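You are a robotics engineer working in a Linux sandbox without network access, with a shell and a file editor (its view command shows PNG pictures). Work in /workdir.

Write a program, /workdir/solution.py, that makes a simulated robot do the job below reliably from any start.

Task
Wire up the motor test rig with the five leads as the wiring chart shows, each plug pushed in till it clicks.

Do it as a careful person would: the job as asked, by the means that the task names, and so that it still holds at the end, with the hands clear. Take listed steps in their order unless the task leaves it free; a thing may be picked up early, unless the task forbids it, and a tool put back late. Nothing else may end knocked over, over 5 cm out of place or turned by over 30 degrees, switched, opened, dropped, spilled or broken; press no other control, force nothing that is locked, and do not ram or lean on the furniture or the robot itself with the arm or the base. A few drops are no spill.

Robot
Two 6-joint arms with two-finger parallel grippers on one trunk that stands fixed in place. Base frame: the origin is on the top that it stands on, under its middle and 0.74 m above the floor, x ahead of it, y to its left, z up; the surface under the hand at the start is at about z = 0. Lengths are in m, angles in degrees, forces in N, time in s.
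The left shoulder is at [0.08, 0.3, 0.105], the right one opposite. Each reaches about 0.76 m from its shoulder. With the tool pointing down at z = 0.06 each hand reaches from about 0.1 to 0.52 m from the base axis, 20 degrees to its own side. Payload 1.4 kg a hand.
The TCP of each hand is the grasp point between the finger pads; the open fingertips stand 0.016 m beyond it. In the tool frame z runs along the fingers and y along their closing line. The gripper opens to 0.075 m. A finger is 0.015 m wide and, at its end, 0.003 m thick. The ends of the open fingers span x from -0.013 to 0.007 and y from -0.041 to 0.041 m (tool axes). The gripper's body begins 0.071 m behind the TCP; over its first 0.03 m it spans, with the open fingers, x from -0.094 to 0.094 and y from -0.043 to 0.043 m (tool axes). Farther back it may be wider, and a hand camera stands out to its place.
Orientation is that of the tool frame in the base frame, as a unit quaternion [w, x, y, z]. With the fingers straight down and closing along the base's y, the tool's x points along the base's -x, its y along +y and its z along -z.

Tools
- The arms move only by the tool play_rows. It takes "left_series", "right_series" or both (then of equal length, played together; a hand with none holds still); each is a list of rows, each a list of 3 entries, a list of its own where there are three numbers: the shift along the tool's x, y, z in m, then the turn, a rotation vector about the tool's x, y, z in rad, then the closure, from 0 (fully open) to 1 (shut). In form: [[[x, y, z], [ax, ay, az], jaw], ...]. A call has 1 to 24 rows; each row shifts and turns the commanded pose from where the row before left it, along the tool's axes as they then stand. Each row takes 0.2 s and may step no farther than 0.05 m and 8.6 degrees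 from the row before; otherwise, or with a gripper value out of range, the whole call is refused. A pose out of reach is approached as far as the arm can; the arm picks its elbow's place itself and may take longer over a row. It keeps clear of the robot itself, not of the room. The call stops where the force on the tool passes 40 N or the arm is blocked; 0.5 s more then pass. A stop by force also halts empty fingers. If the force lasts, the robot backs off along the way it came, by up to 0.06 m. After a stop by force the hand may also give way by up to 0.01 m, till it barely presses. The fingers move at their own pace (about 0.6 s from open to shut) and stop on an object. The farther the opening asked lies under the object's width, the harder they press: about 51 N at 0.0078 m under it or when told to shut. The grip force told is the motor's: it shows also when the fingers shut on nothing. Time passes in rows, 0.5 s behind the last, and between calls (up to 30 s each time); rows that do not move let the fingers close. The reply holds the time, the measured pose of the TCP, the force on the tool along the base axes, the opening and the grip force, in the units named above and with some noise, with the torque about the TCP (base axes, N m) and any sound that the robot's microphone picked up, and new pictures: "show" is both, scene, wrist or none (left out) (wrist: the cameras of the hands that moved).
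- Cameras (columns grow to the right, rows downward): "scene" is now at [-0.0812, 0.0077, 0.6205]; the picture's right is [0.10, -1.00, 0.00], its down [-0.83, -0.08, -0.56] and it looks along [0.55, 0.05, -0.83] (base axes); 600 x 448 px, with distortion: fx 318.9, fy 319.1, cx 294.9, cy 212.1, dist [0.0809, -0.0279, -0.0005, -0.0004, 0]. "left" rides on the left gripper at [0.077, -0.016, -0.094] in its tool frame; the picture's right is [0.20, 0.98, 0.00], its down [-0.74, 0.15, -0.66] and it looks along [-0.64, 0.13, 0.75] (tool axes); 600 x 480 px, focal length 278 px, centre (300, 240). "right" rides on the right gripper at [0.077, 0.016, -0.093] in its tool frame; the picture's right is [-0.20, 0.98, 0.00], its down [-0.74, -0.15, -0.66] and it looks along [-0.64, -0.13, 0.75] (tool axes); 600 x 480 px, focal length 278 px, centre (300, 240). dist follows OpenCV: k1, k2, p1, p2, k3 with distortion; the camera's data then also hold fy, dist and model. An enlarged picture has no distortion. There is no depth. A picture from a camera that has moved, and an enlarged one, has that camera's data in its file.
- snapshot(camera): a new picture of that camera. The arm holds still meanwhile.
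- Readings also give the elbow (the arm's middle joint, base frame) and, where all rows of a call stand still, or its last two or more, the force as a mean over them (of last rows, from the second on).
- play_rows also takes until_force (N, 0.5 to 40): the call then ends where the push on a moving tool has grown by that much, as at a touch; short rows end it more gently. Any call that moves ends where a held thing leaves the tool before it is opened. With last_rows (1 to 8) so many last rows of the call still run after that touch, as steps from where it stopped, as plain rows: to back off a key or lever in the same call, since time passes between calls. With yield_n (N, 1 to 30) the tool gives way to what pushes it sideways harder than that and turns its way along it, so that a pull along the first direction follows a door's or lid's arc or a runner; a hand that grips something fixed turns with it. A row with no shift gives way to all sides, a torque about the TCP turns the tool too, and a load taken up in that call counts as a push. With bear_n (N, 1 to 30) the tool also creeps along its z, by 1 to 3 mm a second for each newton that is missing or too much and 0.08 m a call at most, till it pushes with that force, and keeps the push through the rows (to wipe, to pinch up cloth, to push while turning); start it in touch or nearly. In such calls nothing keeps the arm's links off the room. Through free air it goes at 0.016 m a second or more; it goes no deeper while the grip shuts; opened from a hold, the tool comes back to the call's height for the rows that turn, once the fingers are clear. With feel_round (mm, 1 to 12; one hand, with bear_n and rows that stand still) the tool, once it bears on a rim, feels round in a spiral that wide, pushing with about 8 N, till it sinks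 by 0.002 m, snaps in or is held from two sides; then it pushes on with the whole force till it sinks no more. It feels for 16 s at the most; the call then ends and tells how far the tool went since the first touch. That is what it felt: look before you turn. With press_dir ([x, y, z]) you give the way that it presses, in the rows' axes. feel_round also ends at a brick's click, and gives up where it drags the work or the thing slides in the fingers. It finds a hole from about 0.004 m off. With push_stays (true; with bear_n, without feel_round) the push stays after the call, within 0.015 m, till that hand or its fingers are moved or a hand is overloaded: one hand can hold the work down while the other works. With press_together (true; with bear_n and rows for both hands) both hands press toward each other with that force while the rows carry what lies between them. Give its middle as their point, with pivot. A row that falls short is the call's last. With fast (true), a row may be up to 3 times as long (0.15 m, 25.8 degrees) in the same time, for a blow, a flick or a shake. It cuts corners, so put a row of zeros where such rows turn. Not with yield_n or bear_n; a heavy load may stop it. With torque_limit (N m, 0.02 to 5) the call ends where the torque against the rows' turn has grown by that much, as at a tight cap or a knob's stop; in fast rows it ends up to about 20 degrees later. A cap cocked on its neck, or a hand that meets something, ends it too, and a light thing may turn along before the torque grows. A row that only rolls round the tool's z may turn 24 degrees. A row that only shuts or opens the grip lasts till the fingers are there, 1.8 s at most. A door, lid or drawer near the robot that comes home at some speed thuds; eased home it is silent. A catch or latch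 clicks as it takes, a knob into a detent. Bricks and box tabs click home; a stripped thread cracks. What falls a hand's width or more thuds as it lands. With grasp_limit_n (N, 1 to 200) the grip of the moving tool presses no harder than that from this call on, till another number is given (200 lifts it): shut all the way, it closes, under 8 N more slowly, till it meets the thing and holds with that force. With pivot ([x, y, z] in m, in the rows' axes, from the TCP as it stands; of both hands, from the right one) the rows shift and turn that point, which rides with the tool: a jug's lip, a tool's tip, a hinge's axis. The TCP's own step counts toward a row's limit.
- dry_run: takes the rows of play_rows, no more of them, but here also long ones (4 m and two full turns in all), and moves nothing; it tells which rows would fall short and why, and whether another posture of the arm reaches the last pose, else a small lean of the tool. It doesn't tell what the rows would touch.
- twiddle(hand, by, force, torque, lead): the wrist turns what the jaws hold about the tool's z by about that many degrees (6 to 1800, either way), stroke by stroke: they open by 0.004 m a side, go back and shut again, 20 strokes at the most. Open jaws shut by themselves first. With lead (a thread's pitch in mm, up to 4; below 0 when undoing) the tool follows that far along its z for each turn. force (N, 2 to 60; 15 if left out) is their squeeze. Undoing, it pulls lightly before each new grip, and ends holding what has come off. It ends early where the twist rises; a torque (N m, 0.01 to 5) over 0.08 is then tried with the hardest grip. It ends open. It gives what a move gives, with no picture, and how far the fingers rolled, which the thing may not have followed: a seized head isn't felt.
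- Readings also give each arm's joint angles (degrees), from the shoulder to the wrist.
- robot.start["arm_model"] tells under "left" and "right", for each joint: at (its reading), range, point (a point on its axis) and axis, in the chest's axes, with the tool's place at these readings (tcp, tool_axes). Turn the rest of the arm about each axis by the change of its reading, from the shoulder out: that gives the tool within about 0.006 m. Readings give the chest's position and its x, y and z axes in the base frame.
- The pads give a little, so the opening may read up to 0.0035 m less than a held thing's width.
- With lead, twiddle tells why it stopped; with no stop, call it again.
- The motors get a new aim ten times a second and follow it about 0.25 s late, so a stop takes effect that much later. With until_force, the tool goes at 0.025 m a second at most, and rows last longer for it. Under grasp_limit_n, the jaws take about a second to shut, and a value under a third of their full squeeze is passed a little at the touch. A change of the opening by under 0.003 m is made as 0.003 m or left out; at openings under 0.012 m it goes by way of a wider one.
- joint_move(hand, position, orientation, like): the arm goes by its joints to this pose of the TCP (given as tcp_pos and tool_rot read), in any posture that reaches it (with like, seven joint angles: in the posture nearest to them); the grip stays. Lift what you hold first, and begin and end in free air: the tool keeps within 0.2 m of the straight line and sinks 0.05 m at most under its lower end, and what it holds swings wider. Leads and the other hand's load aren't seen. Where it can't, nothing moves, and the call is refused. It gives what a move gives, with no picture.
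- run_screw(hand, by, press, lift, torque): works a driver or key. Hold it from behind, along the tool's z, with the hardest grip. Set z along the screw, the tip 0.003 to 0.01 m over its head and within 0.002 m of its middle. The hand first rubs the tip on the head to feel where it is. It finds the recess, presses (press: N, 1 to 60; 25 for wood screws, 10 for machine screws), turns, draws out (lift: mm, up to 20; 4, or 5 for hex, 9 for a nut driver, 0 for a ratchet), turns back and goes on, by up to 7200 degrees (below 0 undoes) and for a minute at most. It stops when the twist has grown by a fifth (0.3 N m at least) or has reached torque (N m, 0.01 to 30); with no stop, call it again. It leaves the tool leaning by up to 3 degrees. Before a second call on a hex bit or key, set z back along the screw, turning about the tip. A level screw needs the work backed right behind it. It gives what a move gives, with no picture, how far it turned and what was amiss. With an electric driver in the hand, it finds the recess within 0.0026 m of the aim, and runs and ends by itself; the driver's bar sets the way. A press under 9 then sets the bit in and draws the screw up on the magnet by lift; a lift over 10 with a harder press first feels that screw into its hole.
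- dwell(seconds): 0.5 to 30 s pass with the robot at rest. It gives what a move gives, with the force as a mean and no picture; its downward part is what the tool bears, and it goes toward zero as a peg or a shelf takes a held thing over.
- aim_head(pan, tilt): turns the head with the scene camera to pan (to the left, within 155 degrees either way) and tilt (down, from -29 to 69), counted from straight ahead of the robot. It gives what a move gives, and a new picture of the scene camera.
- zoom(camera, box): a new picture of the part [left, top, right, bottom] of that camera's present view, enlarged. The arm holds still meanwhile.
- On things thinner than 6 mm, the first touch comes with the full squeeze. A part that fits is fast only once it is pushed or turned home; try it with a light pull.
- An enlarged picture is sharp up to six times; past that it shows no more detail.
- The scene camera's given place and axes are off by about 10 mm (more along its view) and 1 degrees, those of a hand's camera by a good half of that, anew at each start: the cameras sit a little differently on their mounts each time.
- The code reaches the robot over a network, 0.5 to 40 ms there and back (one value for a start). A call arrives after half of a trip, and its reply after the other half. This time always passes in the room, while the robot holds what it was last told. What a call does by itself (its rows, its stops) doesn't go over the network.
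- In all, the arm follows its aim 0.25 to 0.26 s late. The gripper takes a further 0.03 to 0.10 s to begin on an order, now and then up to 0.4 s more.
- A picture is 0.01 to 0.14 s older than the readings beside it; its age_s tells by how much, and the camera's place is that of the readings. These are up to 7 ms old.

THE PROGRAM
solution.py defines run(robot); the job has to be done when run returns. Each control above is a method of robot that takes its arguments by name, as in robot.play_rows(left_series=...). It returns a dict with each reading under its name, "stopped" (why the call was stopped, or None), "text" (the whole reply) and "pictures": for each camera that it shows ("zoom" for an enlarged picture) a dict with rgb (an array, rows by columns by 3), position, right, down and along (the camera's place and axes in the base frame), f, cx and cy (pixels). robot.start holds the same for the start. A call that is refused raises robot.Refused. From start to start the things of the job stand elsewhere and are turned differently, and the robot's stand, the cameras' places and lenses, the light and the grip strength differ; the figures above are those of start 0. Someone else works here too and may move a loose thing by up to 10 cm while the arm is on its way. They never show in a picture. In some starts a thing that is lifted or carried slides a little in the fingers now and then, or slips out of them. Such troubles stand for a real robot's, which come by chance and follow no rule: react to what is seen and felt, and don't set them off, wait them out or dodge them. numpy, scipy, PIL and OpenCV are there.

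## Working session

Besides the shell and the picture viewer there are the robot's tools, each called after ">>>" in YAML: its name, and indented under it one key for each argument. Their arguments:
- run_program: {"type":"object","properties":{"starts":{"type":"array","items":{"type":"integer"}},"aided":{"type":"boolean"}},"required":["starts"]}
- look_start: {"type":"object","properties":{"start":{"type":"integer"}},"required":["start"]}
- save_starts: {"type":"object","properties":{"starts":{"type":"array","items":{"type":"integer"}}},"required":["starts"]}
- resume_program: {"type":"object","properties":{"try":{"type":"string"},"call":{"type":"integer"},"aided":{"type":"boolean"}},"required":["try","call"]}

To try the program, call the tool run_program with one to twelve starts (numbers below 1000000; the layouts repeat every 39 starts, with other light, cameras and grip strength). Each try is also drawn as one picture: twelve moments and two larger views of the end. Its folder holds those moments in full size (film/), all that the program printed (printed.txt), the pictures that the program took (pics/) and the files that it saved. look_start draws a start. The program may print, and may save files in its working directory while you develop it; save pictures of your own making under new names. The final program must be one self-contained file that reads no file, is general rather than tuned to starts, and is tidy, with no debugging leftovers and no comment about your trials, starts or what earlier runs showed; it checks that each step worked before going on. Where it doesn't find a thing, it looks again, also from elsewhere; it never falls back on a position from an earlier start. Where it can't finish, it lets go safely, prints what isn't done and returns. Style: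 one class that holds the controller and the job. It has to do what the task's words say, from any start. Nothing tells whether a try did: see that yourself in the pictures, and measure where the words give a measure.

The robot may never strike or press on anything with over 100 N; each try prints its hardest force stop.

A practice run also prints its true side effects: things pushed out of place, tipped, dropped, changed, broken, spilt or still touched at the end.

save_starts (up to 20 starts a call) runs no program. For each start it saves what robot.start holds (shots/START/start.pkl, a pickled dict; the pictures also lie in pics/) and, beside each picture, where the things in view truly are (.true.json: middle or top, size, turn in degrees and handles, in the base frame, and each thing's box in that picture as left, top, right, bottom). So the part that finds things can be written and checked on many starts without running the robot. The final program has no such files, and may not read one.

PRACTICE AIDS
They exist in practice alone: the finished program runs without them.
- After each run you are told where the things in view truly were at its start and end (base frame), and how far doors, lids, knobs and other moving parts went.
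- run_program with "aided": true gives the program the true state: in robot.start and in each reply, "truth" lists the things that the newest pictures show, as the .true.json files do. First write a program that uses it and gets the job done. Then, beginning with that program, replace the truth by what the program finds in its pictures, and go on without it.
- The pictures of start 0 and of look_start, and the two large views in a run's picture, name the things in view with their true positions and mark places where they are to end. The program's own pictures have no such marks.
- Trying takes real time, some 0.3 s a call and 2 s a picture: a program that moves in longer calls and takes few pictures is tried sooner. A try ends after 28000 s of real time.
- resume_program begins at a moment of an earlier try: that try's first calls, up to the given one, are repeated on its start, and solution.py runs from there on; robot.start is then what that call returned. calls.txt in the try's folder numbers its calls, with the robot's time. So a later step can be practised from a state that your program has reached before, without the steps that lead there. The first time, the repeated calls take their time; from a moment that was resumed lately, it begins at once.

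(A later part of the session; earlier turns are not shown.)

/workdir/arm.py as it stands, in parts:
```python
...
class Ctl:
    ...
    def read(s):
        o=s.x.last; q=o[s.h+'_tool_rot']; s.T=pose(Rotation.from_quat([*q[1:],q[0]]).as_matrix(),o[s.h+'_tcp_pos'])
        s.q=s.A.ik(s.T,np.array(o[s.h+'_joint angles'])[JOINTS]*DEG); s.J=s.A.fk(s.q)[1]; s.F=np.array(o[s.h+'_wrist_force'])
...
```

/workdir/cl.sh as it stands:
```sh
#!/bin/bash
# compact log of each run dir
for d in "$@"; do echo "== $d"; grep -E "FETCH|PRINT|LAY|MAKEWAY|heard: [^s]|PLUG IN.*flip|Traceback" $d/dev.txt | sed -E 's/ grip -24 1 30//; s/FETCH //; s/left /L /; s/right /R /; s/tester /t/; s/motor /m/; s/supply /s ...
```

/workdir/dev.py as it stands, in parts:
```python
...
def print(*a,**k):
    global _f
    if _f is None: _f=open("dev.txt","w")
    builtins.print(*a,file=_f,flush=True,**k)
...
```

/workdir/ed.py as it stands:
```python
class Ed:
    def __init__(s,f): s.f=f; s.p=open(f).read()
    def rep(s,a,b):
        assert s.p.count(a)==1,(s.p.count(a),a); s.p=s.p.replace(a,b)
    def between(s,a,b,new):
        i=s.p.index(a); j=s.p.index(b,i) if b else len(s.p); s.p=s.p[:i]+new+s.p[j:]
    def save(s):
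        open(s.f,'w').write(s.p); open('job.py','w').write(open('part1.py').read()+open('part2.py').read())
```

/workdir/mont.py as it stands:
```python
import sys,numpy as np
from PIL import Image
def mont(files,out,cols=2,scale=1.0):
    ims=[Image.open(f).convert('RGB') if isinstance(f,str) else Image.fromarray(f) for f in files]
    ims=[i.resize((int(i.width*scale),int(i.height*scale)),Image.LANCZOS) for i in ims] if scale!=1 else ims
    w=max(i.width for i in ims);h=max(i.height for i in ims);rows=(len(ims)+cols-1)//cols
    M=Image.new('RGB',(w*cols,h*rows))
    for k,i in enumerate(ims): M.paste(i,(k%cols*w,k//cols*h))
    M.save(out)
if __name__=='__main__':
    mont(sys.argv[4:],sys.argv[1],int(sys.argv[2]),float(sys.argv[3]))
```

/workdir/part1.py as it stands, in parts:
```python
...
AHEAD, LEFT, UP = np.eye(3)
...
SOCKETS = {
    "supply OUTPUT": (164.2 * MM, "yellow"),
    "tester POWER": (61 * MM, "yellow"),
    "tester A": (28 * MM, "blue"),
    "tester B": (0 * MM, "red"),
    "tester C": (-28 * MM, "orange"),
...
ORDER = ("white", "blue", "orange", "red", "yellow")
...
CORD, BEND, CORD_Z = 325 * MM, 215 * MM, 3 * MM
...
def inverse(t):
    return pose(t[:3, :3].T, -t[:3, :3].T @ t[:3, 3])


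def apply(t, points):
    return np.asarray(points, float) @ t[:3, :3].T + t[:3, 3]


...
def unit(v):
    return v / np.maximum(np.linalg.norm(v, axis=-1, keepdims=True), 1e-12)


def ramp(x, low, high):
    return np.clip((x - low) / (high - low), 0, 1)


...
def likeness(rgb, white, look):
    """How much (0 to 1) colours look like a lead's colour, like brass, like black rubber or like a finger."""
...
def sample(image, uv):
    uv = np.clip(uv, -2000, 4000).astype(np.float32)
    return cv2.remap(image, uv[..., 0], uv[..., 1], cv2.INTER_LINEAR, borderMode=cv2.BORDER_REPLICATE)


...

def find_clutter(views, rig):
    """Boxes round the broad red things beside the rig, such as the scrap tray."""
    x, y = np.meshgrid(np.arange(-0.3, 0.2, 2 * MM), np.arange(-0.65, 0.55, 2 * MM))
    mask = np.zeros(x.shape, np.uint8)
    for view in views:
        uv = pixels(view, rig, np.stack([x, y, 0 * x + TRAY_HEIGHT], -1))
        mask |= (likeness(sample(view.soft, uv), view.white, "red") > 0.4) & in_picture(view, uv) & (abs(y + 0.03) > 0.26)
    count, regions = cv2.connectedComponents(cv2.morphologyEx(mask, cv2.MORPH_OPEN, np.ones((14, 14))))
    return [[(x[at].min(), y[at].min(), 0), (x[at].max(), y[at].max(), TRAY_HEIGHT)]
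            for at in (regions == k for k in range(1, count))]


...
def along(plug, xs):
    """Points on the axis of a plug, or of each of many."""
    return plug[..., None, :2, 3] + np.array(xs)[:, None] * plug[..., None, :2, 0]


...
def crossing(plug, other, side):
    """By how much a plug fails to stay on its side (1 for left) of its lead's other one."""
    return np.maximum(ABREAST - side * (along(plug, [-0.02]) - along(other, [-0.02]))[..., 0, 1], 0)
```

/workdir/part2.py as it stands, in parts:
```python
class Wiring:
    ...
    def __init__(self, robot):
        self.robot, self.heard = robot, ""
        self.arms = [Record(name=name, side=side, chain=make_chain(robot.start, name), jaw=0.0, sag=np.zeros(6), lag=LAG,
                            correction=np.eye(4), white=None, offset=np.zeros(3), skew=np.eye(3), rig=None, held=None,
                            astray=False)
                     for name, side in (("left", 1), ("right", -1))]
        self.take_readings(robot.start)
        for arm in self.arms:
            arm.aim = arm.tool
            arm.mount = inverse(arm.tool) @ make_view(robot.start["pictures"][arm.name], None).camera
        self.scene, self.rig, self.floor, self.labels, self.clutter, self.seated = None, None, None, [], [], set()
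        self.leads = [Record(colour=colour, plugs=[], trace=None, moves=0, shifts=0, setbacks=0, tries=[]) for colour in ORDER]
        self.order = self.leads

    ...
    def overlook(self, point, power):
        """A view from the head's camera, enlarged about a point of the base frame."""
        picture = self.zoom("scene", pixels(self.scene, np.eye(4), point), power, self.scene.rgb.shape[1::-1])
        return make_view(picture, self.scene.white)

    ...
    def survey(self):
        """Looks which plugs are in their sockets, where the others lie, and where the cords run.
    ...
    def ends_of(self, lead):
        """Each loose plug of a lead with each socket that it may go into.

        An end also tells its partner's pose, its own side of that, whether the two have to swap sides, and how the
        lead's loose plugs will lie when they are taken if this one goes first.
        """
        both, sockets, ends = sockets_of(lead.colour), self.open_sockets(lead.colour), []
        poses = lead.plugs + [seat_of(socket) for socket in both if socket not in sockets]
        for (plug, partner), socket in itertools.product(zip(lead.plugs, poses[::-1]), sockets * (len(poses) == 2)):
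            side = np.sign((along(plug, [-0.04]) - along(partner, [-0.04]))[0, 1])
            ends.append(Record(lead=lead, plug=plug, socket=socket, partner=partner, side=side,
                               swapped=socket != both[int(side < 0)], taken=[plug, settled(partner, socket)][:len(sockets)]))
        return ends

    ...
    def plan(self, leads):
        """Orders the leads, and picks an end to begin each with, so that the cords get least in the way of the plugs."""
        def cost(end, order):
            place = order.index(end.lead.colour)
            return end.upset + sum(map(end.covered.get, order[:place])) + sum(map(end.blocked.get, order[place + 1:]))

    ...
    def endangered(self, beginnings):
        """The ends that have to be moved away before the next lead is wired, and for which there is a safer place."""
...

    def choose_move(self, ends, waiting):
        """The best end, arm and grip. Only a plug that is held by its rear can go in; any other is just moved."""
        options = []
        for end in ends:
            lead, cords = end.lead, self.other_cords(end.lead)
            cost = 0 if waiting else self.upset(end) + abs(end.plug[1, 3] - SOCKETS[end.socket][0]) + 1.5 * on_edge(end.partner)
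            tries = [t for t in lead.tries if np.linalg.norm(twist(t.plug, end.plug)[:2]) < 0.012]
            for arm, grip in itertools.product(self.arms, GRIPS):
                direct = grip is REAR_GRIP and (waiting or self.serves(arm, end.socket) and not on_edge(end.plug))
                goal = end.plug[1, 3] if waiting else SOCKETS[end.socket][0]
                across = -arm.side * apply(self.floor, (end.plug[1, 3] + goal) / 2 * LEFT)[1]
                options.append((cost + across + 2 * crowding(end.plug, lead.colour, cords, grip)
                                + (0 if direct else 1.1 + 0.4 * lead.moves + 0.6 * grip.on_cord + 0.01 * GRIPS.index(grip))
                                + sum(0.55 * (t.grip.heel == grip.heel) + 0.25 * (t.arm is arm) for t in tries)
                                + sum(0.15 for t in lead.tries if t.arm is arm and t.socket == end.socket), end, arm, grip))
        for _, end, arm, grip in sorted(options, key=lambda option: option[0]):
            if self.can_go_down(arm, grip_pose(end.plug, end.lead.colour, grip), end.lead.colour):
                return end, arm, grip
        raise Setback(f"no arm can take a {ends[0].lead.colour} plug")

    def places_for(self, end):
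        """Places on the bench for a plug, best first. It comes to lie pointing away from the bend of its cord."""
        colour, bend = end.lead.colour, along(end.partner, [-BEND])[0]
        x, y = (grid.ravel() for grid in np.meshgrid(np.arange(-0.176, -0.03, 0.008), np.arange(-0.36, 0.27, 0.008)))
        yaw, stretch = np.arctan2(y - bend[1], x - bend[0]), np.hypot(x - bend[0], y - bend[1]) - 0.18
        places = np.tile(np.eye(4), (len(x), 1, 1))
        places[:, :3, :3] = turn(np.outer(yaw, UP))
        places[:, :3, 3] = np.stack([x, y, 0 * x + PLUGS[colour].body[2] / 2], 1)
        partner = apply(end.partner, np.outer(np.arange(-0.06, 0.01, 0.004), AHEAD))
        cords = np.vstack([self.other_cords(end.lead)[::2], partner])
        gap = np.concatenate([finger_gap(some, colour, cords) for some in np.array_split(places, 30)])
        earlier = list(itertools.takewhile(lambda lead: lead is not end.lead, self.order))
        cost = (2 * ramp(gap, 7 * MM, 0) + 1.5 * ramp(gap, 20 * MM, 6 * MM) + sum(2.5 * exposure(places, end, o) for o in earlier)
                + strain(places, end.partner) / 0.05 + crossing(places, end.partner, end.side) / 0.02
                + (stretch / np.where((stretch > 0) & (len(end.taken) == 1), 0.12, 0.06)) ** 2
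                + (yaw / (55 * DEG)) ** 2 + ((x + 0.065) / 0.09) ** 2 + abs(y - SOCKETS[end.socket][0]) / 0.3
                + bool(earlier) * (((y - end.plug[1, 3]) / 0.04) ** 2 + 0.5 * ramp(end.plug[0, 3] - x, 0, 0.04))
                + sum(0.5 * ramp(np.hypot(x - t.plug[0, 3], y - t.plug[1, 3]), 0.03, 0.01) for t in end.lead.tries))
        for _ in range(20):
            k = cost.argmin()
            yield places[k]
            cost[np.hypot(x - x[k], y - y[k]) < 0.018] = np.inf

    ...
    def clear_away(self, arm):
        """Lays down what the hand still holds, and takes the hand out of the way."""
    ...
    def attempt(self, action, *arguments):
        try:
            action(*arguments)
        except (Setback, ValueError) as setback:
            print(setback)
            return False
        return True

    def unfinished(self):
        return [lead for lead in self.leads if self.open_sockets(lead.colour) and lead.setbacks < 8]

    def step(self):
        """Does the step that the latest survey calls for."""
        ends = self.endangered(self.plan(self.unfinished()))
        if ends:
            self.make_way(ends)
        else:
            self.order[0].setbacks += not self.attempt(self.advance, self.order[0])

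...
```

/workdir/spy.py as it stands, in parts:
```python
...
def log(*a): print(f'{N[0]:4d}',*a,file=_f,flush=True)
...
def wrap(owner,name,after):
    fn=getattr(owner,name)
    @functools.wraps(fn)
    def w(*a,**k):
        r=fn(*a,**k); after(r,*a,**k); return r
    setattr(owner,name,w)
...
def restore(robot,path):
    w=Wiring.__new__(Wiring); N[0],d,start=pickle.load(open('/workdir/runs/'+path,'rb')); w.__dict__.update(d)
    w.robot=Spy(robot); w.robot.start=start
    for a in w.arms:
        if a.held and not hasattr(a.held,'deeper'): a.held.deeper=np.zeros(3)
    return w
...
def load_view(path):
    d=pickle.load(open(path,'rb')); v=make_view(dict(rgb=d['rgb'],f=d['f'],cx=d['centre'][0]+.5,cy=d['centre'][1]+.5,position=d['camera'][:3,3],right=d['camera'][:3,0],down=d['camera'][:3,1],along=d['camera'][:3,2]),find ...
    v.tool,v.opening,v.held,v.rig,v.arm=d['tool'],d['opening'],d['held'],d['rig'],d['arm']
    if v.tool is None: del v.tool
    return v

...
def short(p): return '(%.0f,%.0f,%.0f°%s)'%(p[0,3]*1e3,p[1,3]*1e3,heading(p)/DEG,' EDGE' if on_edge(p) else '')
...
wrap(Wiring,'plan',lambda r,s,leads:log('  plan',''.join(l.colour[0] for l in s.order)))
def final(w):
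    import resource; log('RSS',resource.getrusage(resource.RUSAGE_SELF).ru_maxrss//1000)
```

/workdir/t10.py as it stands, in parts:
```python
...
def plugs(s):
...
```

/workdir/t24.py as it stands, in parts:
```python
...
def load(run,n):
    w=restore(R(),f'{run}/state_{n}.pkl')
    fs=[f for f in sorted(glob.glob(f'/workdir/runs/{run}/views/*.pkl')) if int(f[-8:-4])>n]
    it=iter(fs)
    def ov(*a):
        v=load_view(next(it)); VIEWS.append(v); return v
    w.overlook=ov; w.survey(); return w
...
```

View /workdir/m.png

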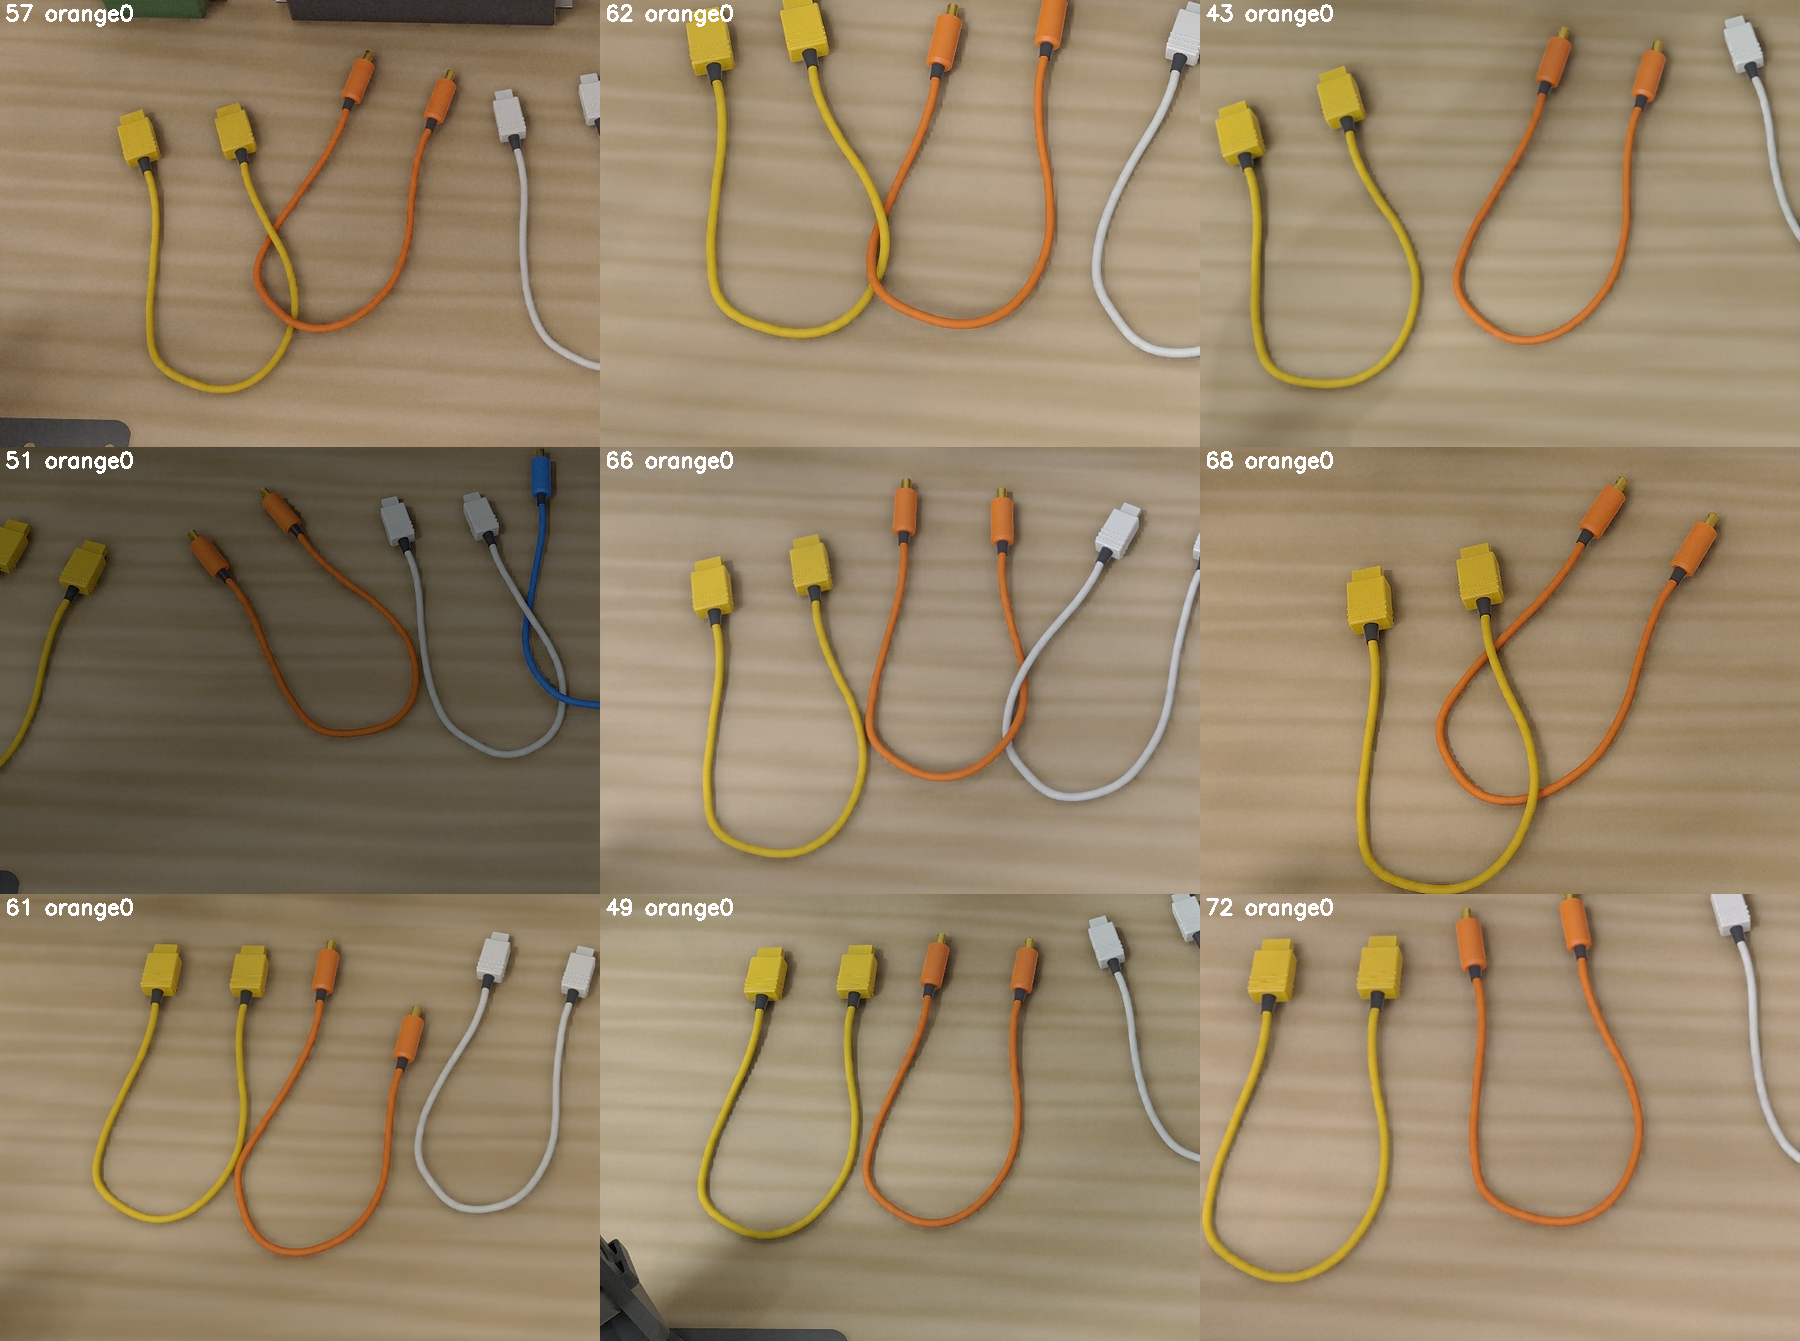

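```bash
cd /workdir && ls runs/043_start57/state_* runs/044_start62/state_* | tr '\n' ' ' | sed 's/runs\/04._start..\/state_//g; s/.pkl//g'; H=14 ./cl.sh runs/043_start57 runs/044_start62; python3 mont.py m.png 4 0.55 $(ls runs/043_start57/dbg/*_top.jpg | sed -n 5,8p) $(ls runs/044_start62/dbg/*_top.jpg | sed -n 5,8p)
```

```text
1003 1030 105 1057 1086 1114 1141 1187 1210 1224 124 1265 1295 1314 1331 1346 136 1362 1385 1420 1446 1472 1498 1523 1549 155 1574 1600 1625 167 186 200 219 233 26 260 272 299 311 330 343 362 397 419 438 44 459 558 62 622 697 727 74 795 836 874 904 923 93 960 106 118 137 149 168 180 199 213 240 253 26 268 287 302 321 337 411 426 44 461 468 481 494 507 523 542 56 75 87 == runs/043_start57
WAY| 30 L o(-33,31,-14) mC|>(-80,32,-1)|WAY| 48 L o(-85,-6,-18) tC|>(-112,-16,-31)| 66 R b(-70,-205,2) mA| 97 L b(-43,-131,12) tA| 128 L w(-57,-55,13) tS| 159 R w(-41,-108,3) mS| 190 L o(-109,-13,-23) tC| 223 R o(-38,45,-4) mC|flip| 264 R r(43,-303,-3) mB|
== runs/044_start62
WAY| 30 L o(-36,45,-6) tC|>(-88,48,-22)| 48 R b(-109,-219,-34) mA| 79 R b(-30,-156,-5) tA| 110 R w(-57,-72,-16) mS| 141 R w(-40,-19,29) tS| 172 R o(-83,52,-10) tC| 203 R o(-29,102,18) mC|flip| 244 R y(-143,53,103) sO| 250 !hand does not get down the yellow plug| 260 R r(-9,-304,32) mB| 294 R r(-3,-346,-23) tB|
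```

View /workdir/m.png

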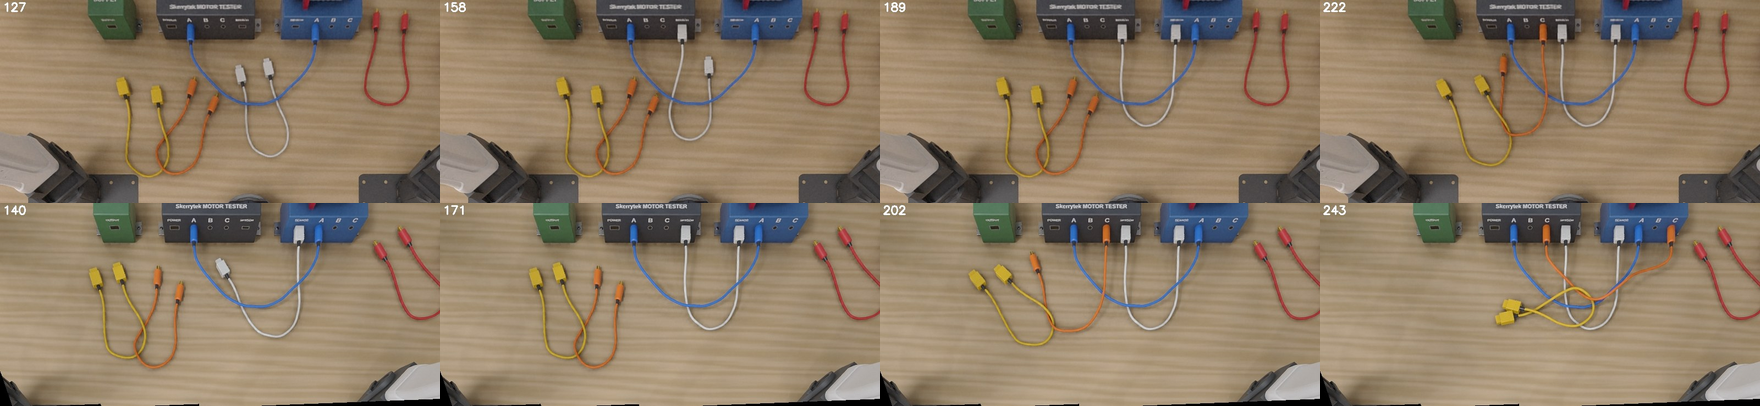

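```bash
cd /workdir && cp part1.py tmp/part1_ctx9.py && cp part2.py tmp/part2_ctx9.py && python3 - <<'EOF'
from ed import Ed
e=Ed('part1.py')
e.rep('''def find_clutter(views, rig):''','''def underpasses(view, rig, colour, other):
    """The points of the bench where a close view shows the cord of one colour cut in two by that of another."""
    own, cover = (likeness(view.soft, view.white, look).astype(np.float32) for look in (colour, other))
    mask = cv2.morphologyEx((own > np.maximum(cover, 0.5)).astype(np.uint8), cv2.MORPH_OPEN, np.ones((3, 3)))
    count, regions, stats, _ = cv2.connectedComponentsWithStats(mask)
    pieces = [np.argwhere(regions == k)[:, ::-1] for k in range(1, count) if stats[k, cv2.CC_STAT_AREA] > 100]
    camera, found = inverse(rig) @ view.camera, []
    for first, second in itertools.combinations(pieces, 2):
        gaps, nearest = cKDTree(second).query(first)
        line = np.linspace(first[gaps.argmin()], second[nearest[gaps.argmin()]], 11)
        if gaps.min() < 60 and sample(cv2.dilate(cover, np.ones((5, 5))), line[None]).mean() > 0.6:
            ray = camera[:3, :3] @ np.append((line[5] - view.centre) / view.f, 1)
            found.append(camera[:3, 3] + ray * (CORD_Z - camera[2, 3]) / ray[2])
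    return found


def find_clutter(views, rig):''')
e.p=e.p
open('part1.py','w').write(e.p); e.save()
EOF
cat > t26.py <<'EOF'
import sys,pickle,glob; sys.path.insert(0,'/workdir')
import os; os.chdir('/workdir/tmp')
from spy import *
for s in sys.argv[1:]:
    d=f'/workdir/runs/045_start{s}'
    for colour,k,plug,n in pickle.load(open(d+'/legs.pkl','rb')):
        v=load_view(f'{d}/views/{n:04d}.pkl'); out=[]
        for o in ORDER:
            if o!=colour:
                t=time.time()
                c=sorted([(round(1e3*np.linalg.norm(p-plug[:3,3])),'U') for p in underpasses(v,v.rig,colour,o)]+[(round(1e3*np.linalg.norm(p-plug[:3,3])),'o') for p in underpasses(v,v.rig,o,colour)])
                if c: out.append(o+str(c))
        if out: print(s,colour,k,*out)
print(time.time()-t)
EOF
python3 t26.py 57 62 43 51 66 68 61 49 71 72
```

```text
57 orange 0 yellow[(117, 'U'), (161, 'o')]
57 orange 1 yellow[(133, 'U'), (165, 'o')]
57 red 0 orange[(28, 'U')]
62 orange 0 yellow[(107, 'U'), (136, 'o')]
62 orange 1 yellow[(138, 'U'), (165, 'o')]
62 red 0 orange[(146, 'U')]
43 blue 0 white[(95, 'o'), (173, 'U')]
51 blue 0 white[(107, 'U'), (160, 'o')]
51 red 0 orange[(28, 'U'), (58, 'U'), (147, 'o')]
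66 blue 0 white[(58, 'U')]
66 orange 0 white[(128, 'U'), (158, 'o')]
66 orange 1 white[(102, 'U'), (138, 'o')]
66 red 0 orange[(27, 'U'), (61, 'U')]
68 blue 0 red[(124, 'U'), (167, 'U')]
68 orange 0 yellow[(101, 'U'), (161, 'U')]
68 orange 1 yellow[(117, 'U'), (153, 'U')]
68 red 0 blue[(68, 'o'), (133, 'o')]
61 red 0 white[(28, 'U'), (59, 'U')]
49 blue 0 white[(55, 'U'), (102, 'o')]
49 red 0 orange[(27, 'U')]
71 blue 0 white[(56, 'U'), (102, 'U')]
72 red 0 orange[(27, 'U')]
0.0912785530090332
```

```bash
cd /workdir && python3 - <<'EOF'
from ed import Ed
e=Ed('part1.py')
e.between('def underpasses(','def find_clutter(','''def pieces_of(view, colour, other):
    """The pixels of each stretch of a lead that shows in a close view, told apart from another lead."""
    mask = likeness(view.soft, view.white, colour) > np.maximum(likeness(view.soft, view.white, other), 0.5)
    count, regions, stats, _ = cv2.connectedComponentsWithStats(
        cv2.morphologyEx(mask.astype(np.uint8), cv2.MORPH_OPEN, np.ones((4, 4))))
    return [np.argwhere(regions == k)[:, ::-1] for k in range(1, count) if stats[k, cv2.CC_STAT_AREA] > 120]


def underpasses(view, rig, colour, other):
    """The points of the bench where a close view shows the cord of one colour cut in two by that of another."""
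    cover = cKDTree(np.vstack([(-99, -99), *pieces_of(view, other, colour)]))
    camera, found = inverse(rig) @ view.camera, []
    for first, second in itertools.combinations(pieces_of(view, colour, other), 2):
        gaps, nearest = cKDTree(second).query(first)
        line = np.linspace(first[gaps.argmin()], second[nearest[gaps.argmin()]], 11)
        if gaps.min() < 60 and (cover.query(line)[0] < 3).mean() > 0.6:
            ray = camera[:3, :3] @ np.append((line[5] - view.centre) / view.f, 1)
            found.append(camera[:3, 3] + ray * (CORD_Z - camera[2, 3]) / ray[2])
    return found


''')
e.save()
EOF
python3 t26.py 57 62 43 51 66 68 61 49 71 72
cat > solution.py <<'EOF'
import sys; sys.path.insert(0,'/workdir')
from spy import *
def run(robot):
    w=restore(robot,open('/workdir/tmp/state').read().strip()); w.survey(); out=[]
    for l in w.leads:
        if len(l.plugs)==1:
            w.overlook(apply(w.rig@l.plugs[0],-0.11*AHEAD),5); out.append((l.colour,0,l.plugs[0],N[0]))
    pickle.dump(out,open('legs.pkl','wb'))
EOF
echo 043_start57/state_219.pkl > tmp/state
```

```text
57 orange 0 yellow[(118, 'U'), (162, 'o')]
57 orange 1 yellow[(133, 'U'), (165, 'o')]
62 orange 0 yellow[(107, 'U'), (136, 'o')]
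62 orange 1 yellow[(138, 'U'), (164, 'o')]
62 red 0 orange[(150, 'o')]
43 blue 0 white[(95, 'o'), (173, 'U')]
51 blue 0 white[(108, 'U'), (161, 'o')]
66 orange 0 white[(129, 'U'), (159, 'o')]
66 orange 1 white[(102, 'U'), (138, 'o')]
68 blue 0 red[(125, 'U'), (168, 'U')]
68 orange 0 yellow[(101, 'U'), (161, 'U')]
68 orange 1 yellow[(117, 'U'), (154, 'U')]
68 red 0 blue[(68, 'o'), (134, 'o')]
61 red 0 white[(226, 'o')]
71 blue 0 white[(102, 'U')]
71 red 0 orange[(139, 'o')]
72 red 0 orange[(156, 'o')]
0.15065383911132812
```

```bash
cd /workdir && H=24 ./cl.sh runs/043_start51 runs/043_start43 runs/043_start47 runs/044_start66; python3 mont.py m.png 4 0.55 $(ls runs/043_start51/dbg/*_top.jpg | sed -n 1,8p)
```

```text
== runs/043_start51
WAY| 30 R w(-72,-115,18) mS|>(-48,-112,3)|WAY| 49 L o(-69,13,37) tC|>(-112,-8,22)| 67 R b(-44,-211,-4) mA|WAY| 98 L o(-105,-11,21) tC|>(-120,-24,3)| 116 L b(-40,-156,-7) tA| 147 L w(-77,57,37) grip -2 -1 0 mS|>(-32,-64,19)| 172 R w(-24,-65,-13) mS| 207 R w(-60,44,62 EDGE) tS|>(-48,-96,19 EDGE)| 231 R w(-38,-85,50) tS| 263 R o(-116,36,29) tC| 294 R o(-98,72,50) mC|flip| 325 R r(-85,-289,2) mB| 356 R r(-81,-347,-46) tB|flip| 442 !no arm can take a yellow plug|
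== runs/043_start43
WAY| 30 L o(-64,-9,-10) tC|>(-96,-8,-27)| 48 R b(-53,-209,-22) mA| 87 L b(-13,-179,-26) grip -50 1 30 tA|>(-32,-144,13)| 109 L b(-30,-138,16) tA| 142 L w(-47,-51,20) tS| 173 R w(-14,-104,11) mS| 222 L o(-95,-5,-18) tC| 253 L o(-50,52,22) mC|flip| 284 R r(-76,-281,-15) mB| 317 R r(-88,-336,-47) tB|flip| 350 L y(-79,158,24) tP| 381 L y(-98,208,54) sO| 456 !yellow plug does not go into sO|>(-48,120,19)| 468 L y(-45,122,25) sO|
== runs/043_start47
WAY| 30 R w(-104,-105,-29) mS|>(-56,-104,-37)|WAY| 51 L w(-82,-61,-38) tS|>(-48,-48,-6)|WAY| 71 L o(-53,11,8) tC|>(-88,16,-12)|WAY| 89 L w(-77,-33,-18) tS|>(-112,-24,-1)| 107 R b(-106,-223,-26) mA| 138 L b(-32,-152,-2) tA| 171 L w(-111,-23,-5) tS| 212 R w(-74,-116,-26) mS| 251 L o(-81,18,53) tC| 284 R o(-90,63,45) mC|flip| 324 R r(-104,-287,28) grip -24 1 15 mB|>(-80,-280,39)| 351 R r(-77,-285,29) mB| 406 R r(-66,-340,-41) tB|flip|
== runs/044_start66
WAY| 30 L o(-59,27,5) tC|>(-88,32,-10)|WAY| 48 L w(-79,-24,-19) tS|>(-112,-24,-7)| 68 R b(-117,-180,20) mA| 99 R b(-118,-91,57) tA| 130 L w(-112,-23,-11) tS| 161 R w(-74,-121,-31) mS| 192 L o(-71,37,54) tC| 245 R o(-90,69,47) mC|flip| 276 R r(-19,-297,-17) mB| 307 R r(-38,-346,-31) tB|flip| 338 L y(-104,179,16) sO| 369 L y(-57,98,-24) tP|
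```

View /workdir/m.png

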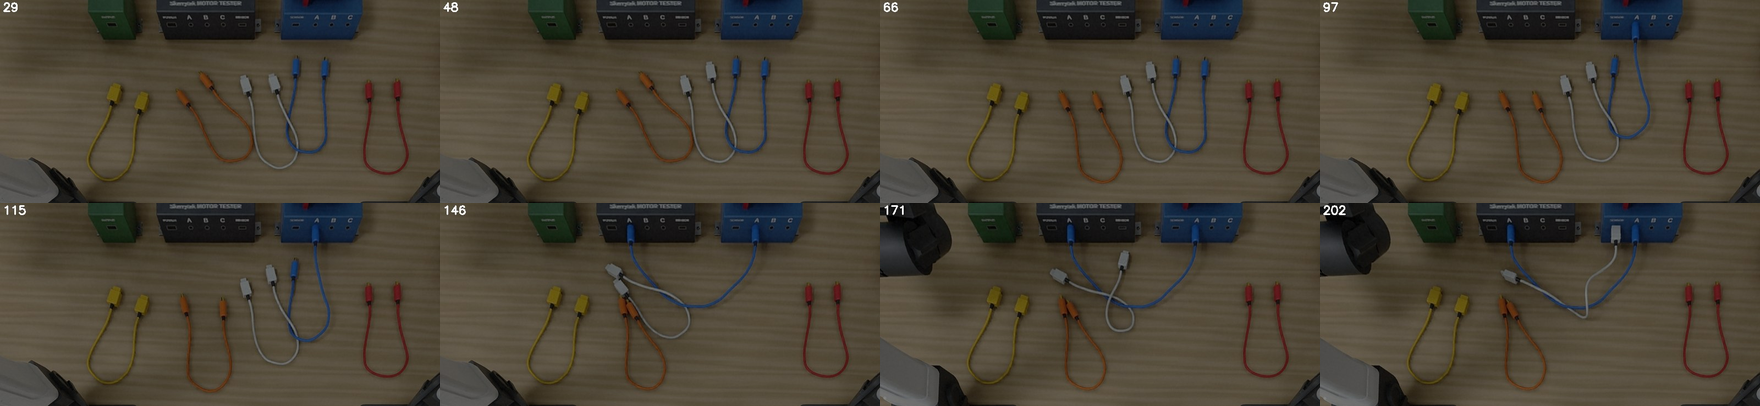

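```bash
cd /workdir && python3 - <<'EOF'
from ed import Ed
e=Ed('part2.py')
e.rep('''        self.leads = [Record(colour=colour, plugs=[], trace=None, moves=0, shifts=0, setbacks=0, tries=[]) for colour in ORDER]
''','''        self.leads = [Record(colour=colour, plugs=[], trace=None, moves=0, shifts=0, unhooks=0, setbacks=0, tries=[])
                      for colour in ORDER]
''')
e.rep('''            ends.append(Record(lead=lead, plug=plug, socket=socket, partner=partner, side=side,
''','''            ends.append(Record(lead=lead, plug=plug, socket=socket, partner=partner, side=side, fence=None,
''')
e.rep('''    def choose_move(self, ends, waiting):''','''    def hooked(self, lead):
        """The end of a loose lead that would be dragged along on the long way of another one's last plug.

        Seen from that plug, the loose cord lies first over the other and then under it, so the two are linked.
        The end has to be laid beyond a fence: the line from that plug to the second crossing.
        """
        if len(self.ends_of(lead)) != 1 or lead.unhooks > 1:
            return []
        last, = self.ends_of(lead)
        if abs(last.plug[1, 3] - SOCKETS[last.socket][0]) < 0.12:
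            return []
        view, here = self.overlook(apply(self.rig @ last.plug, -0.11 * AHEAD), 5), last.plug[:3, 3]
        for other in (other for other in self.leads if len(other.plugs) == 2):
            under, over = (sorted(underpasses(view, self.rig, *pair) - here, key=np.linalg.norm)
                           for pair in itertools.permutations((lead.colour, other.colour)))
            if under and over and np.linalg.norm(under[0]) < np.linalg.norm(over[0]):
                end = min(self.ends_of(other), key=lambda end: (np.linalg.norm(end.plug[:3, 3] - here), end.swapped))
                across = unit(np.cross(UP, over[0]))
                end.fence = Record(at=here[:2], normal=across[:2] * np.sign(across @ (here - end.plug[:3, 3])))
                lead.unhooks += 1
                return [end]
        return []

    def choose_move(self, ends, waiting):''')
e.rep('''        for _ in range(20):
            k = cost.argmin()''','''        if end.fence:
            cost += 20 * ramp(((along(places, [-0.03, 0]) - end.fence.at) @ end.fence.normal).min(-1), 0.025, 0.005)
        for _ in range(20):
            k = cost.argmin()''')
e.rep('''        ends = self.endangered(self.plan(self.unfinished()))
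        if ends:''','''        beginnings = self.plan(self.unfinished())
        ends = ([] if self.order[0].unhooks else self.endangered(beginnings)) or self.hooked(self.order[0])
        if ends:''')
e.save()
e=Ed('part1.py')
e.rep('''            found.append(camera[:3, 3] + ray * (CORD_Z - camera[2, 3]) / ray[2])
    return found
''','''            found.append(camera[:3, 3] + ray * (CORD_Z - camera[2, 3]) / ray[2])
    return np.reshape(found, (-1, 3))
''')
e.save()
e=Ed('spy.py')
e.rep('''    for a in w.arms:
        if a.held and''','''    for l in w.leads: l.__dict__.setdefault('unhooks',0)
    for a in w.arms:
        if a.held and''')
e.rep('''def final(w):''','''wrap(Wiring,'hooked',lambda r,s,l:r and log('PRINT HOOK',r[0].lead.colour,short(r[0].plug),r[0].fence,[short(p) for p in list(s.places_for(r[0]))[:5]]))
def loop(w,n):
    for _ in range(n):
        if w.attempt(w.survey):
            if not w.unfinished(): break
            w.attempt(w.step)
        for arm in w.arms: w.clear_away(arm)
    w.survey(); print('seated',len(w.seated),'calls',N[0],'setbacks',sum(l.setbacks for l in w.leads))
def final(w):''')
open('spy.py','w').write(e.p)
EOF
cat > res.py <<'EOF'
import sys; sys.path.insert(0,'/workdir')
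from spy import *
def run(robot):
    path,n=open('/workdir/tmp/state').read().split(); loop(restore(robot,path),int(n))
EOF
cp res.py solution.py; echo 043_start57/state_219.pkl 8 > tmp/state; python3 -c "import job"
```

```text
(no output)
```

>>> resume_program:
  try: "043_start57"
  call: 219
  aided: true

```text
start 57: the program ran to its end; ended at 471 s after 226 calls; force stops 0; side effects: none; picture: runs/047_start57/film.png
truly, at the start (base frame, m): yellow lead middle [0.168, 0.169, 0.004]; yellow plug middle [0.256, 0.229, 0.006], turned -67.0 degrees; yellow plug middle [0.262, 0.174, 0.006], turned -68.0 degrees; orange lead middle [0.201, 0.104, 0.004]; orange plug middle [0.3, 0.104, 0.006], turned -104.0 degrees; orange plug middle [0.288, 0.054, 0.006], turned -105.0 degrees; white lead middle [0.188, -0.031, 0.003]; white plug middle [0.277, 0.015, 0.005], turned -77.0 degrees; white plug middle [0.289, -0.036, 0.005], turned -78.0 degrees; blue lead middle [0.166, -0.113, 0.003]; blue plug middle [0.262, -0.082, 0.006], turned -87.0 degrees; blue plug middle [0.263, -0.134, 0.006], turned -88.0 degrees; red lead middle [0.279, -0.253, 0.003]; red plug middle [0.377, -0.233, 0.006], turned -94.0 degrees; red plug middle [0.374, -0.285, 0.006], turned -94.0 degrees; scrap tray middle [0.307, -0.42, 0.015], turned -90.0 degrees
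truly, at the end (base frame, m): yellow lead middle [0.24, 0.183, 0.018]; yellow plug middle [0.334, 0.235, 0.036], turned -90.0 degrees; yellow plug middle [0.334, 0.132, 0.036], turned -90.0 degrees; orange lead middle [0.264, -0.063, 0.031]; orange plug middle [0.333, -0.172, 0.036], turned -90.0 degrees; orange plug middle [0.334, 0.043, 0.036], turned -90.0 degrees; white lead middle [0.24, -0.034, 0.017]; white plug middle [0.334, 0.01, 0.036], turned -90.0 degrees; white plug middle [0.334, -0.082, 0.036], turned -90.0 degrees; blue lead middle [0.253, -0.009, 0.024]; blue plug middle [0.334, 0.099, 0.036], turned -89.0 degrees; blue plug middle [0.334, -0.116, 0.036], turned -91.0 degrees; red lead middle [0.259, -0.041, 0.034]; red plug middle [0.334, -0.144, 0.036], turned -89.0 degrees; red plug middle [0.334, 0.071, 0.036], turned -89.0 degrees; wheel nut middle [0.297, -0.6, 0.094], turned -90.0 degrees
seated 10 calls 445 setbacks 0
```

```bash
cd /workdir && W=200 ./cl.sh runs/047_start57; grep HOOK runs/047_start57/dev.txt | cut -c1-300; python3 mont.py m.png 4 0.55 $(ls runs/047_start57/dbg/*_top.jpg | sed -n 1,8p); echo 044_start62/state_199.pkl 8 > tmp/state
```

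```text
== runs/047_start57
 223 !HOOK y(-77,90,28) namespace(at=array([-0., 0.]), normal=array([ 0.1, -1. ])) ['(-104,0,-19°)', '(-80,8,-15°)', '(-128,0,-22°)', '(-56,8,-13°)', '(-88,-16,-22°)']|WAY| 224 L y(-77,90,28) tP|>(-104,0,-19)| 243 R o(-46,63,21) mC|flip| 282 R r(43,-303,-3) mB| 314 R r(3,-342,-19) tB|flip| 345 L y(-91,149,27) sO| 392 L y(-97,3,-60) tP|
 223 PRINT HOOK yellow (-77,90,28°) namespace(at=array([-0.,  0.]), normal=array([ 0.1, -1. ])) ['(-104,0,-19°)', '(-80,8,-15°)', '(-128,0,-22°)', '(-56,8,-13°)', '(-88,-16,-22°)']
```

>>> resume_program:
  try: "044_start62"
  call: 199
  aided: true

```text
start 62: the program ran to its end; ended at 435 s after 216 calls; force stops 0; side effects: none; picture: runs/048_start62/film.png
truly, at the start (base frame, m): yellow lead middle [0.239, 0.126, 0.004]; yellow plug middle [0.325, 0.177, 0.006], turned -73.0 degrees; yellow plug middle [0.335, 0.134, 0.006], turned -72.0 degrees; orange lead middle [0.244, 0.048, 0.005]; orange plug middle [0.333, 0.067, 0.006], turned -97.0 degrees; orange plug middle [0.347, 0.017, 0.006], turned -96.0 degrees; white lead middle [0.241, -0.048, 0.003]; white plug middle [0.342, -0.048, 0.005], turned -106.0 degrees; white plug middle [0.327, -0.099, 0.005], turned -107.0 degrees; blue lead middle [0.21, -0.167, 0.003]; blue plug middle [0.305, -0.2, 0.006], turned -124.0 degrees; blue plug middle [0.275, -0.243, 0.006], turned -124.0 degrees; red lead middle [0.307, -0.409, 0.003]; red plug middle [0.377, -0.338, 0.006], turned -60.0 degrees; red plug middle [0.403, -0.383, 0.006], turned -60.0 degrees; scrap tray middle [0.357, -0.52, 0.015], turned -90.0 degrees
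truly, at the end (base frame, m): yellow lead middle [0.29, 0.083, 0.018]; yellow plug middle [0.384, 0.135, 0.036], turned -90.0 degrees; yellow plug middle [0.384, 0.032, 0.036], turned -90.0 degrees; orange lead middle [0.313, -0.163, 0.031]; orange plug middle [0.383, -0.272, 0.036], turned -90.0 degrees; orange plug middle [0.384, -0.057, 0.036], turned -90.0 degrees; white lead middle [0.29, -0.137, 0.017]; white plug middle [0.384, -0.09, 0.036], turned -90.0 degrees; white plug middle [0.384, -0.182, 0.036], turned -90.0 degrees; blue lead middle [0.303, -0.109, 0.024]; blue plug middle [0.384, -0.001, 0.036], turned -90.0 degrees; blue plug middle [0.384, -0.216, 0.036], turned -91.0 degrees; red lead middle [0.308, -0.14, 0.034]; red plug middle [0.384, -0.244, 0.036], turned -91.0 degrees; red plug middle [0.384, -0.029, 0.036], turned -90.0 degrees; scrap tray middle [0.357, -0.52, 0.015], turned -90.0 degrees
seated 10 calls 415 setbacks 0
```

```bash
cd /workdir && W=200 ./cl.sh runs/048_start62; python3 mont.py m.png 4 0.55 $(ls runs/047_start57/dbg/*_top.jpg | sed -n '1,3p;5p') $(ls runs/048_start62/dbg/*_top.jpg | sed -n '1,3p;5p'); ls runs/043_start51/state_* | tr '\n' ' ' | sed 's/runs\/04._start..\/state_//g; s/.pkl//g'; echo 043_start51/state_112.pkl 12 > tmp/state
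```

```text
== runs/048_start62
 203 !HOOK y(-54,163,45) namespace(at=array([-0. , 0.1]), normal=array([ 0.3, -1. ])) ['(-40,56,-5°)', '(-64,48,-9°)', '(-88,40,-13°)', '(-112,32,-19°)', '(-48,32,-13°)']|WAY| 204 L y(-54,163,45) tP|>(-40,56,-5)| 223 R o(-26,103,28) mC|flip| 256 R r(-9,-304,32) mB| 288 R r(-3,-346,-23) tB|flip| 319 L y(-64,208,43) sO| 350 L y(-33,59,-22) tP|
112 124 143 165 180 199 224 239 258 26 271 290 302 321 333 352 364 391 442 45 493 544 595 63 646 697 748 75 799 94 
```

View /workdir/m.png

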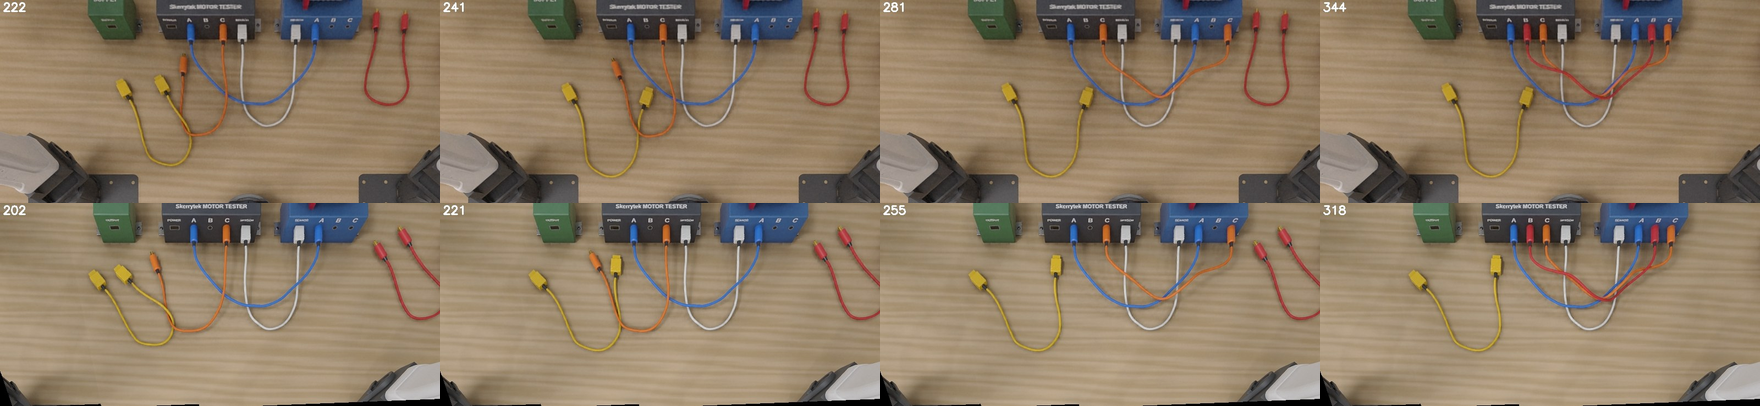

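>>> resume_program:
  try: "043_start51"
  call: 112
  aided: true

```text
start 51: the program ran to its end; ended at 556 s after 388 calls; force stops 0; side effects: none; picture: runs/049_start51/film.png
truly, at the start (base frame, m): yellow lead middle [0.192, 0.246, 0.003]; yellow plug middle [0.291, 0.241, 0.006], turned -108.0 degrees; yellow plug middle [0.276, 0.191, 0.006], turned -108.0 degrees; orange lead middle [0.223, 0.042, 0.003]; orange plug middle [0.285, 0.12, 0.006], turned -53.0 degrees; orange plug middle [0.316, 0.078, 0.006], turned -53.0 degrees; white lead middle [0.216, -0.046, 0.004]; white plug middle [0.308, 0.005, 0.005], turned -74.0 degrees; white plug middle [0.311, -0.046, 0.005], turned -73.0 degrees; blue lead middle [0.243, -0.107, 0.004]; blue plug middle [0.341, -0.086, 0.006], turned -93.0 degrees; blue plug middle [0.338, -0.139, 0.006], turned -94.0 degrees; red lead middle [0.203, -0.248, 0.003]; red plug middle [0.298, -0.218, 0.006], turned -88.0 degrees; red plug middle [0.3, -0.27, 0.006], turned -88.0 degrees; scrap tray middle [0.357, -0.42, 0.015], turned -90.0 degrees
truly, at the end (base frame, m): yellow lead middle [0.265, 0.245, 0.012]; yellow plug middle [0.384, 0.235, 0.036], turned -90.0 degrees; yellow plug middle [0.3, 0.158, 0.006], turned -133.0 degrees; orange lead middle [0.315, -0.063, 0.027]; orange plug middle [0.384, -0.172, 0.036], turned -90.0 degrees; orange plug middle [0.384, 0.043, 0.036], turned -90.0 degrees; white lead middle [0.29, -0.035, 0.017]; white plug middle [0.384, 0.01, 0.036], turned -90.0 degrees; white plug middle [0.384, -0.082, 0.036], turned -90.0 degrees; blue lead middle [0.306, -0.009, 0.017]; blue plug middle [0.384, 0.099, 0.036], turned -90.0 degrees; blue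 plug middle [0.384, -0.116, 0.036], turned -90.0 degrees; red lead middle [0.309, -0.04, 0.033]; red plug middle [0.384, -0.144, 0.036], turned -90.0 degrees; red plug middle [0.384, 0.071, 0.036], turned -90.0 degrees; wheel nut middle [0.347, -0.6, 0.094], turned -90.0 degrees
seated 9 calls 500 setbacks 0
```

```bash
cd /workdir && W=200 ./cl.sh runs/049_start51; python3 mont.py m.png 4 0.55 $(ls runs/049_start51/dbg/*_top.jpg | sed -n '1,12p')
```

```text
== runs/049_start51
 116 !HOOK w(-51,-110,13) namespace(at=array([-0. , -0.2]), normal=array([ 0., -1.])) ['(-120,-200,-26°)', '(-96,-200,-23°)', '(-72,-200,-21°)', '(-144,-200,-30°)', '(-48,-192,-17°)']|WAY| 117 R w(-51,-110,13) mS|>(-120,-200,-26)| 136 !HOOK w(-76,-64,19) namespace(at=array([-0. , -0.1]), normal=array([ 0.3, -1. ])) ['(-88,-200,-23°)', '(-48,-184,-17°)', '(-112,-208,-27°)', '(-64,-200,-21°)', '(-128,-72,11°)']|WAY| 137 L w(-76,-64,19) tS|>(-88,-200,-23)| 155 L b(-26,-130,9) tA| 196 L w(-86,-108,-52) tS| 227 R w(-103,-125,-30) grip -68 1 30 mS|>(-40,-112,-16)| 248 L w(-48,-129,-29) mS| 281 L o(-118,-24,4) tC| 337 R o(-92,73,45) mC|flip| 368 R r(-85,-289,2) mB| 408 R r(-81,-346,-46) tB|flip| 441 L y(-92,168,-18) grip -24 1 15 sO|>(-88,200,4)| 469 L y(-93,189,-3) sO|
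```

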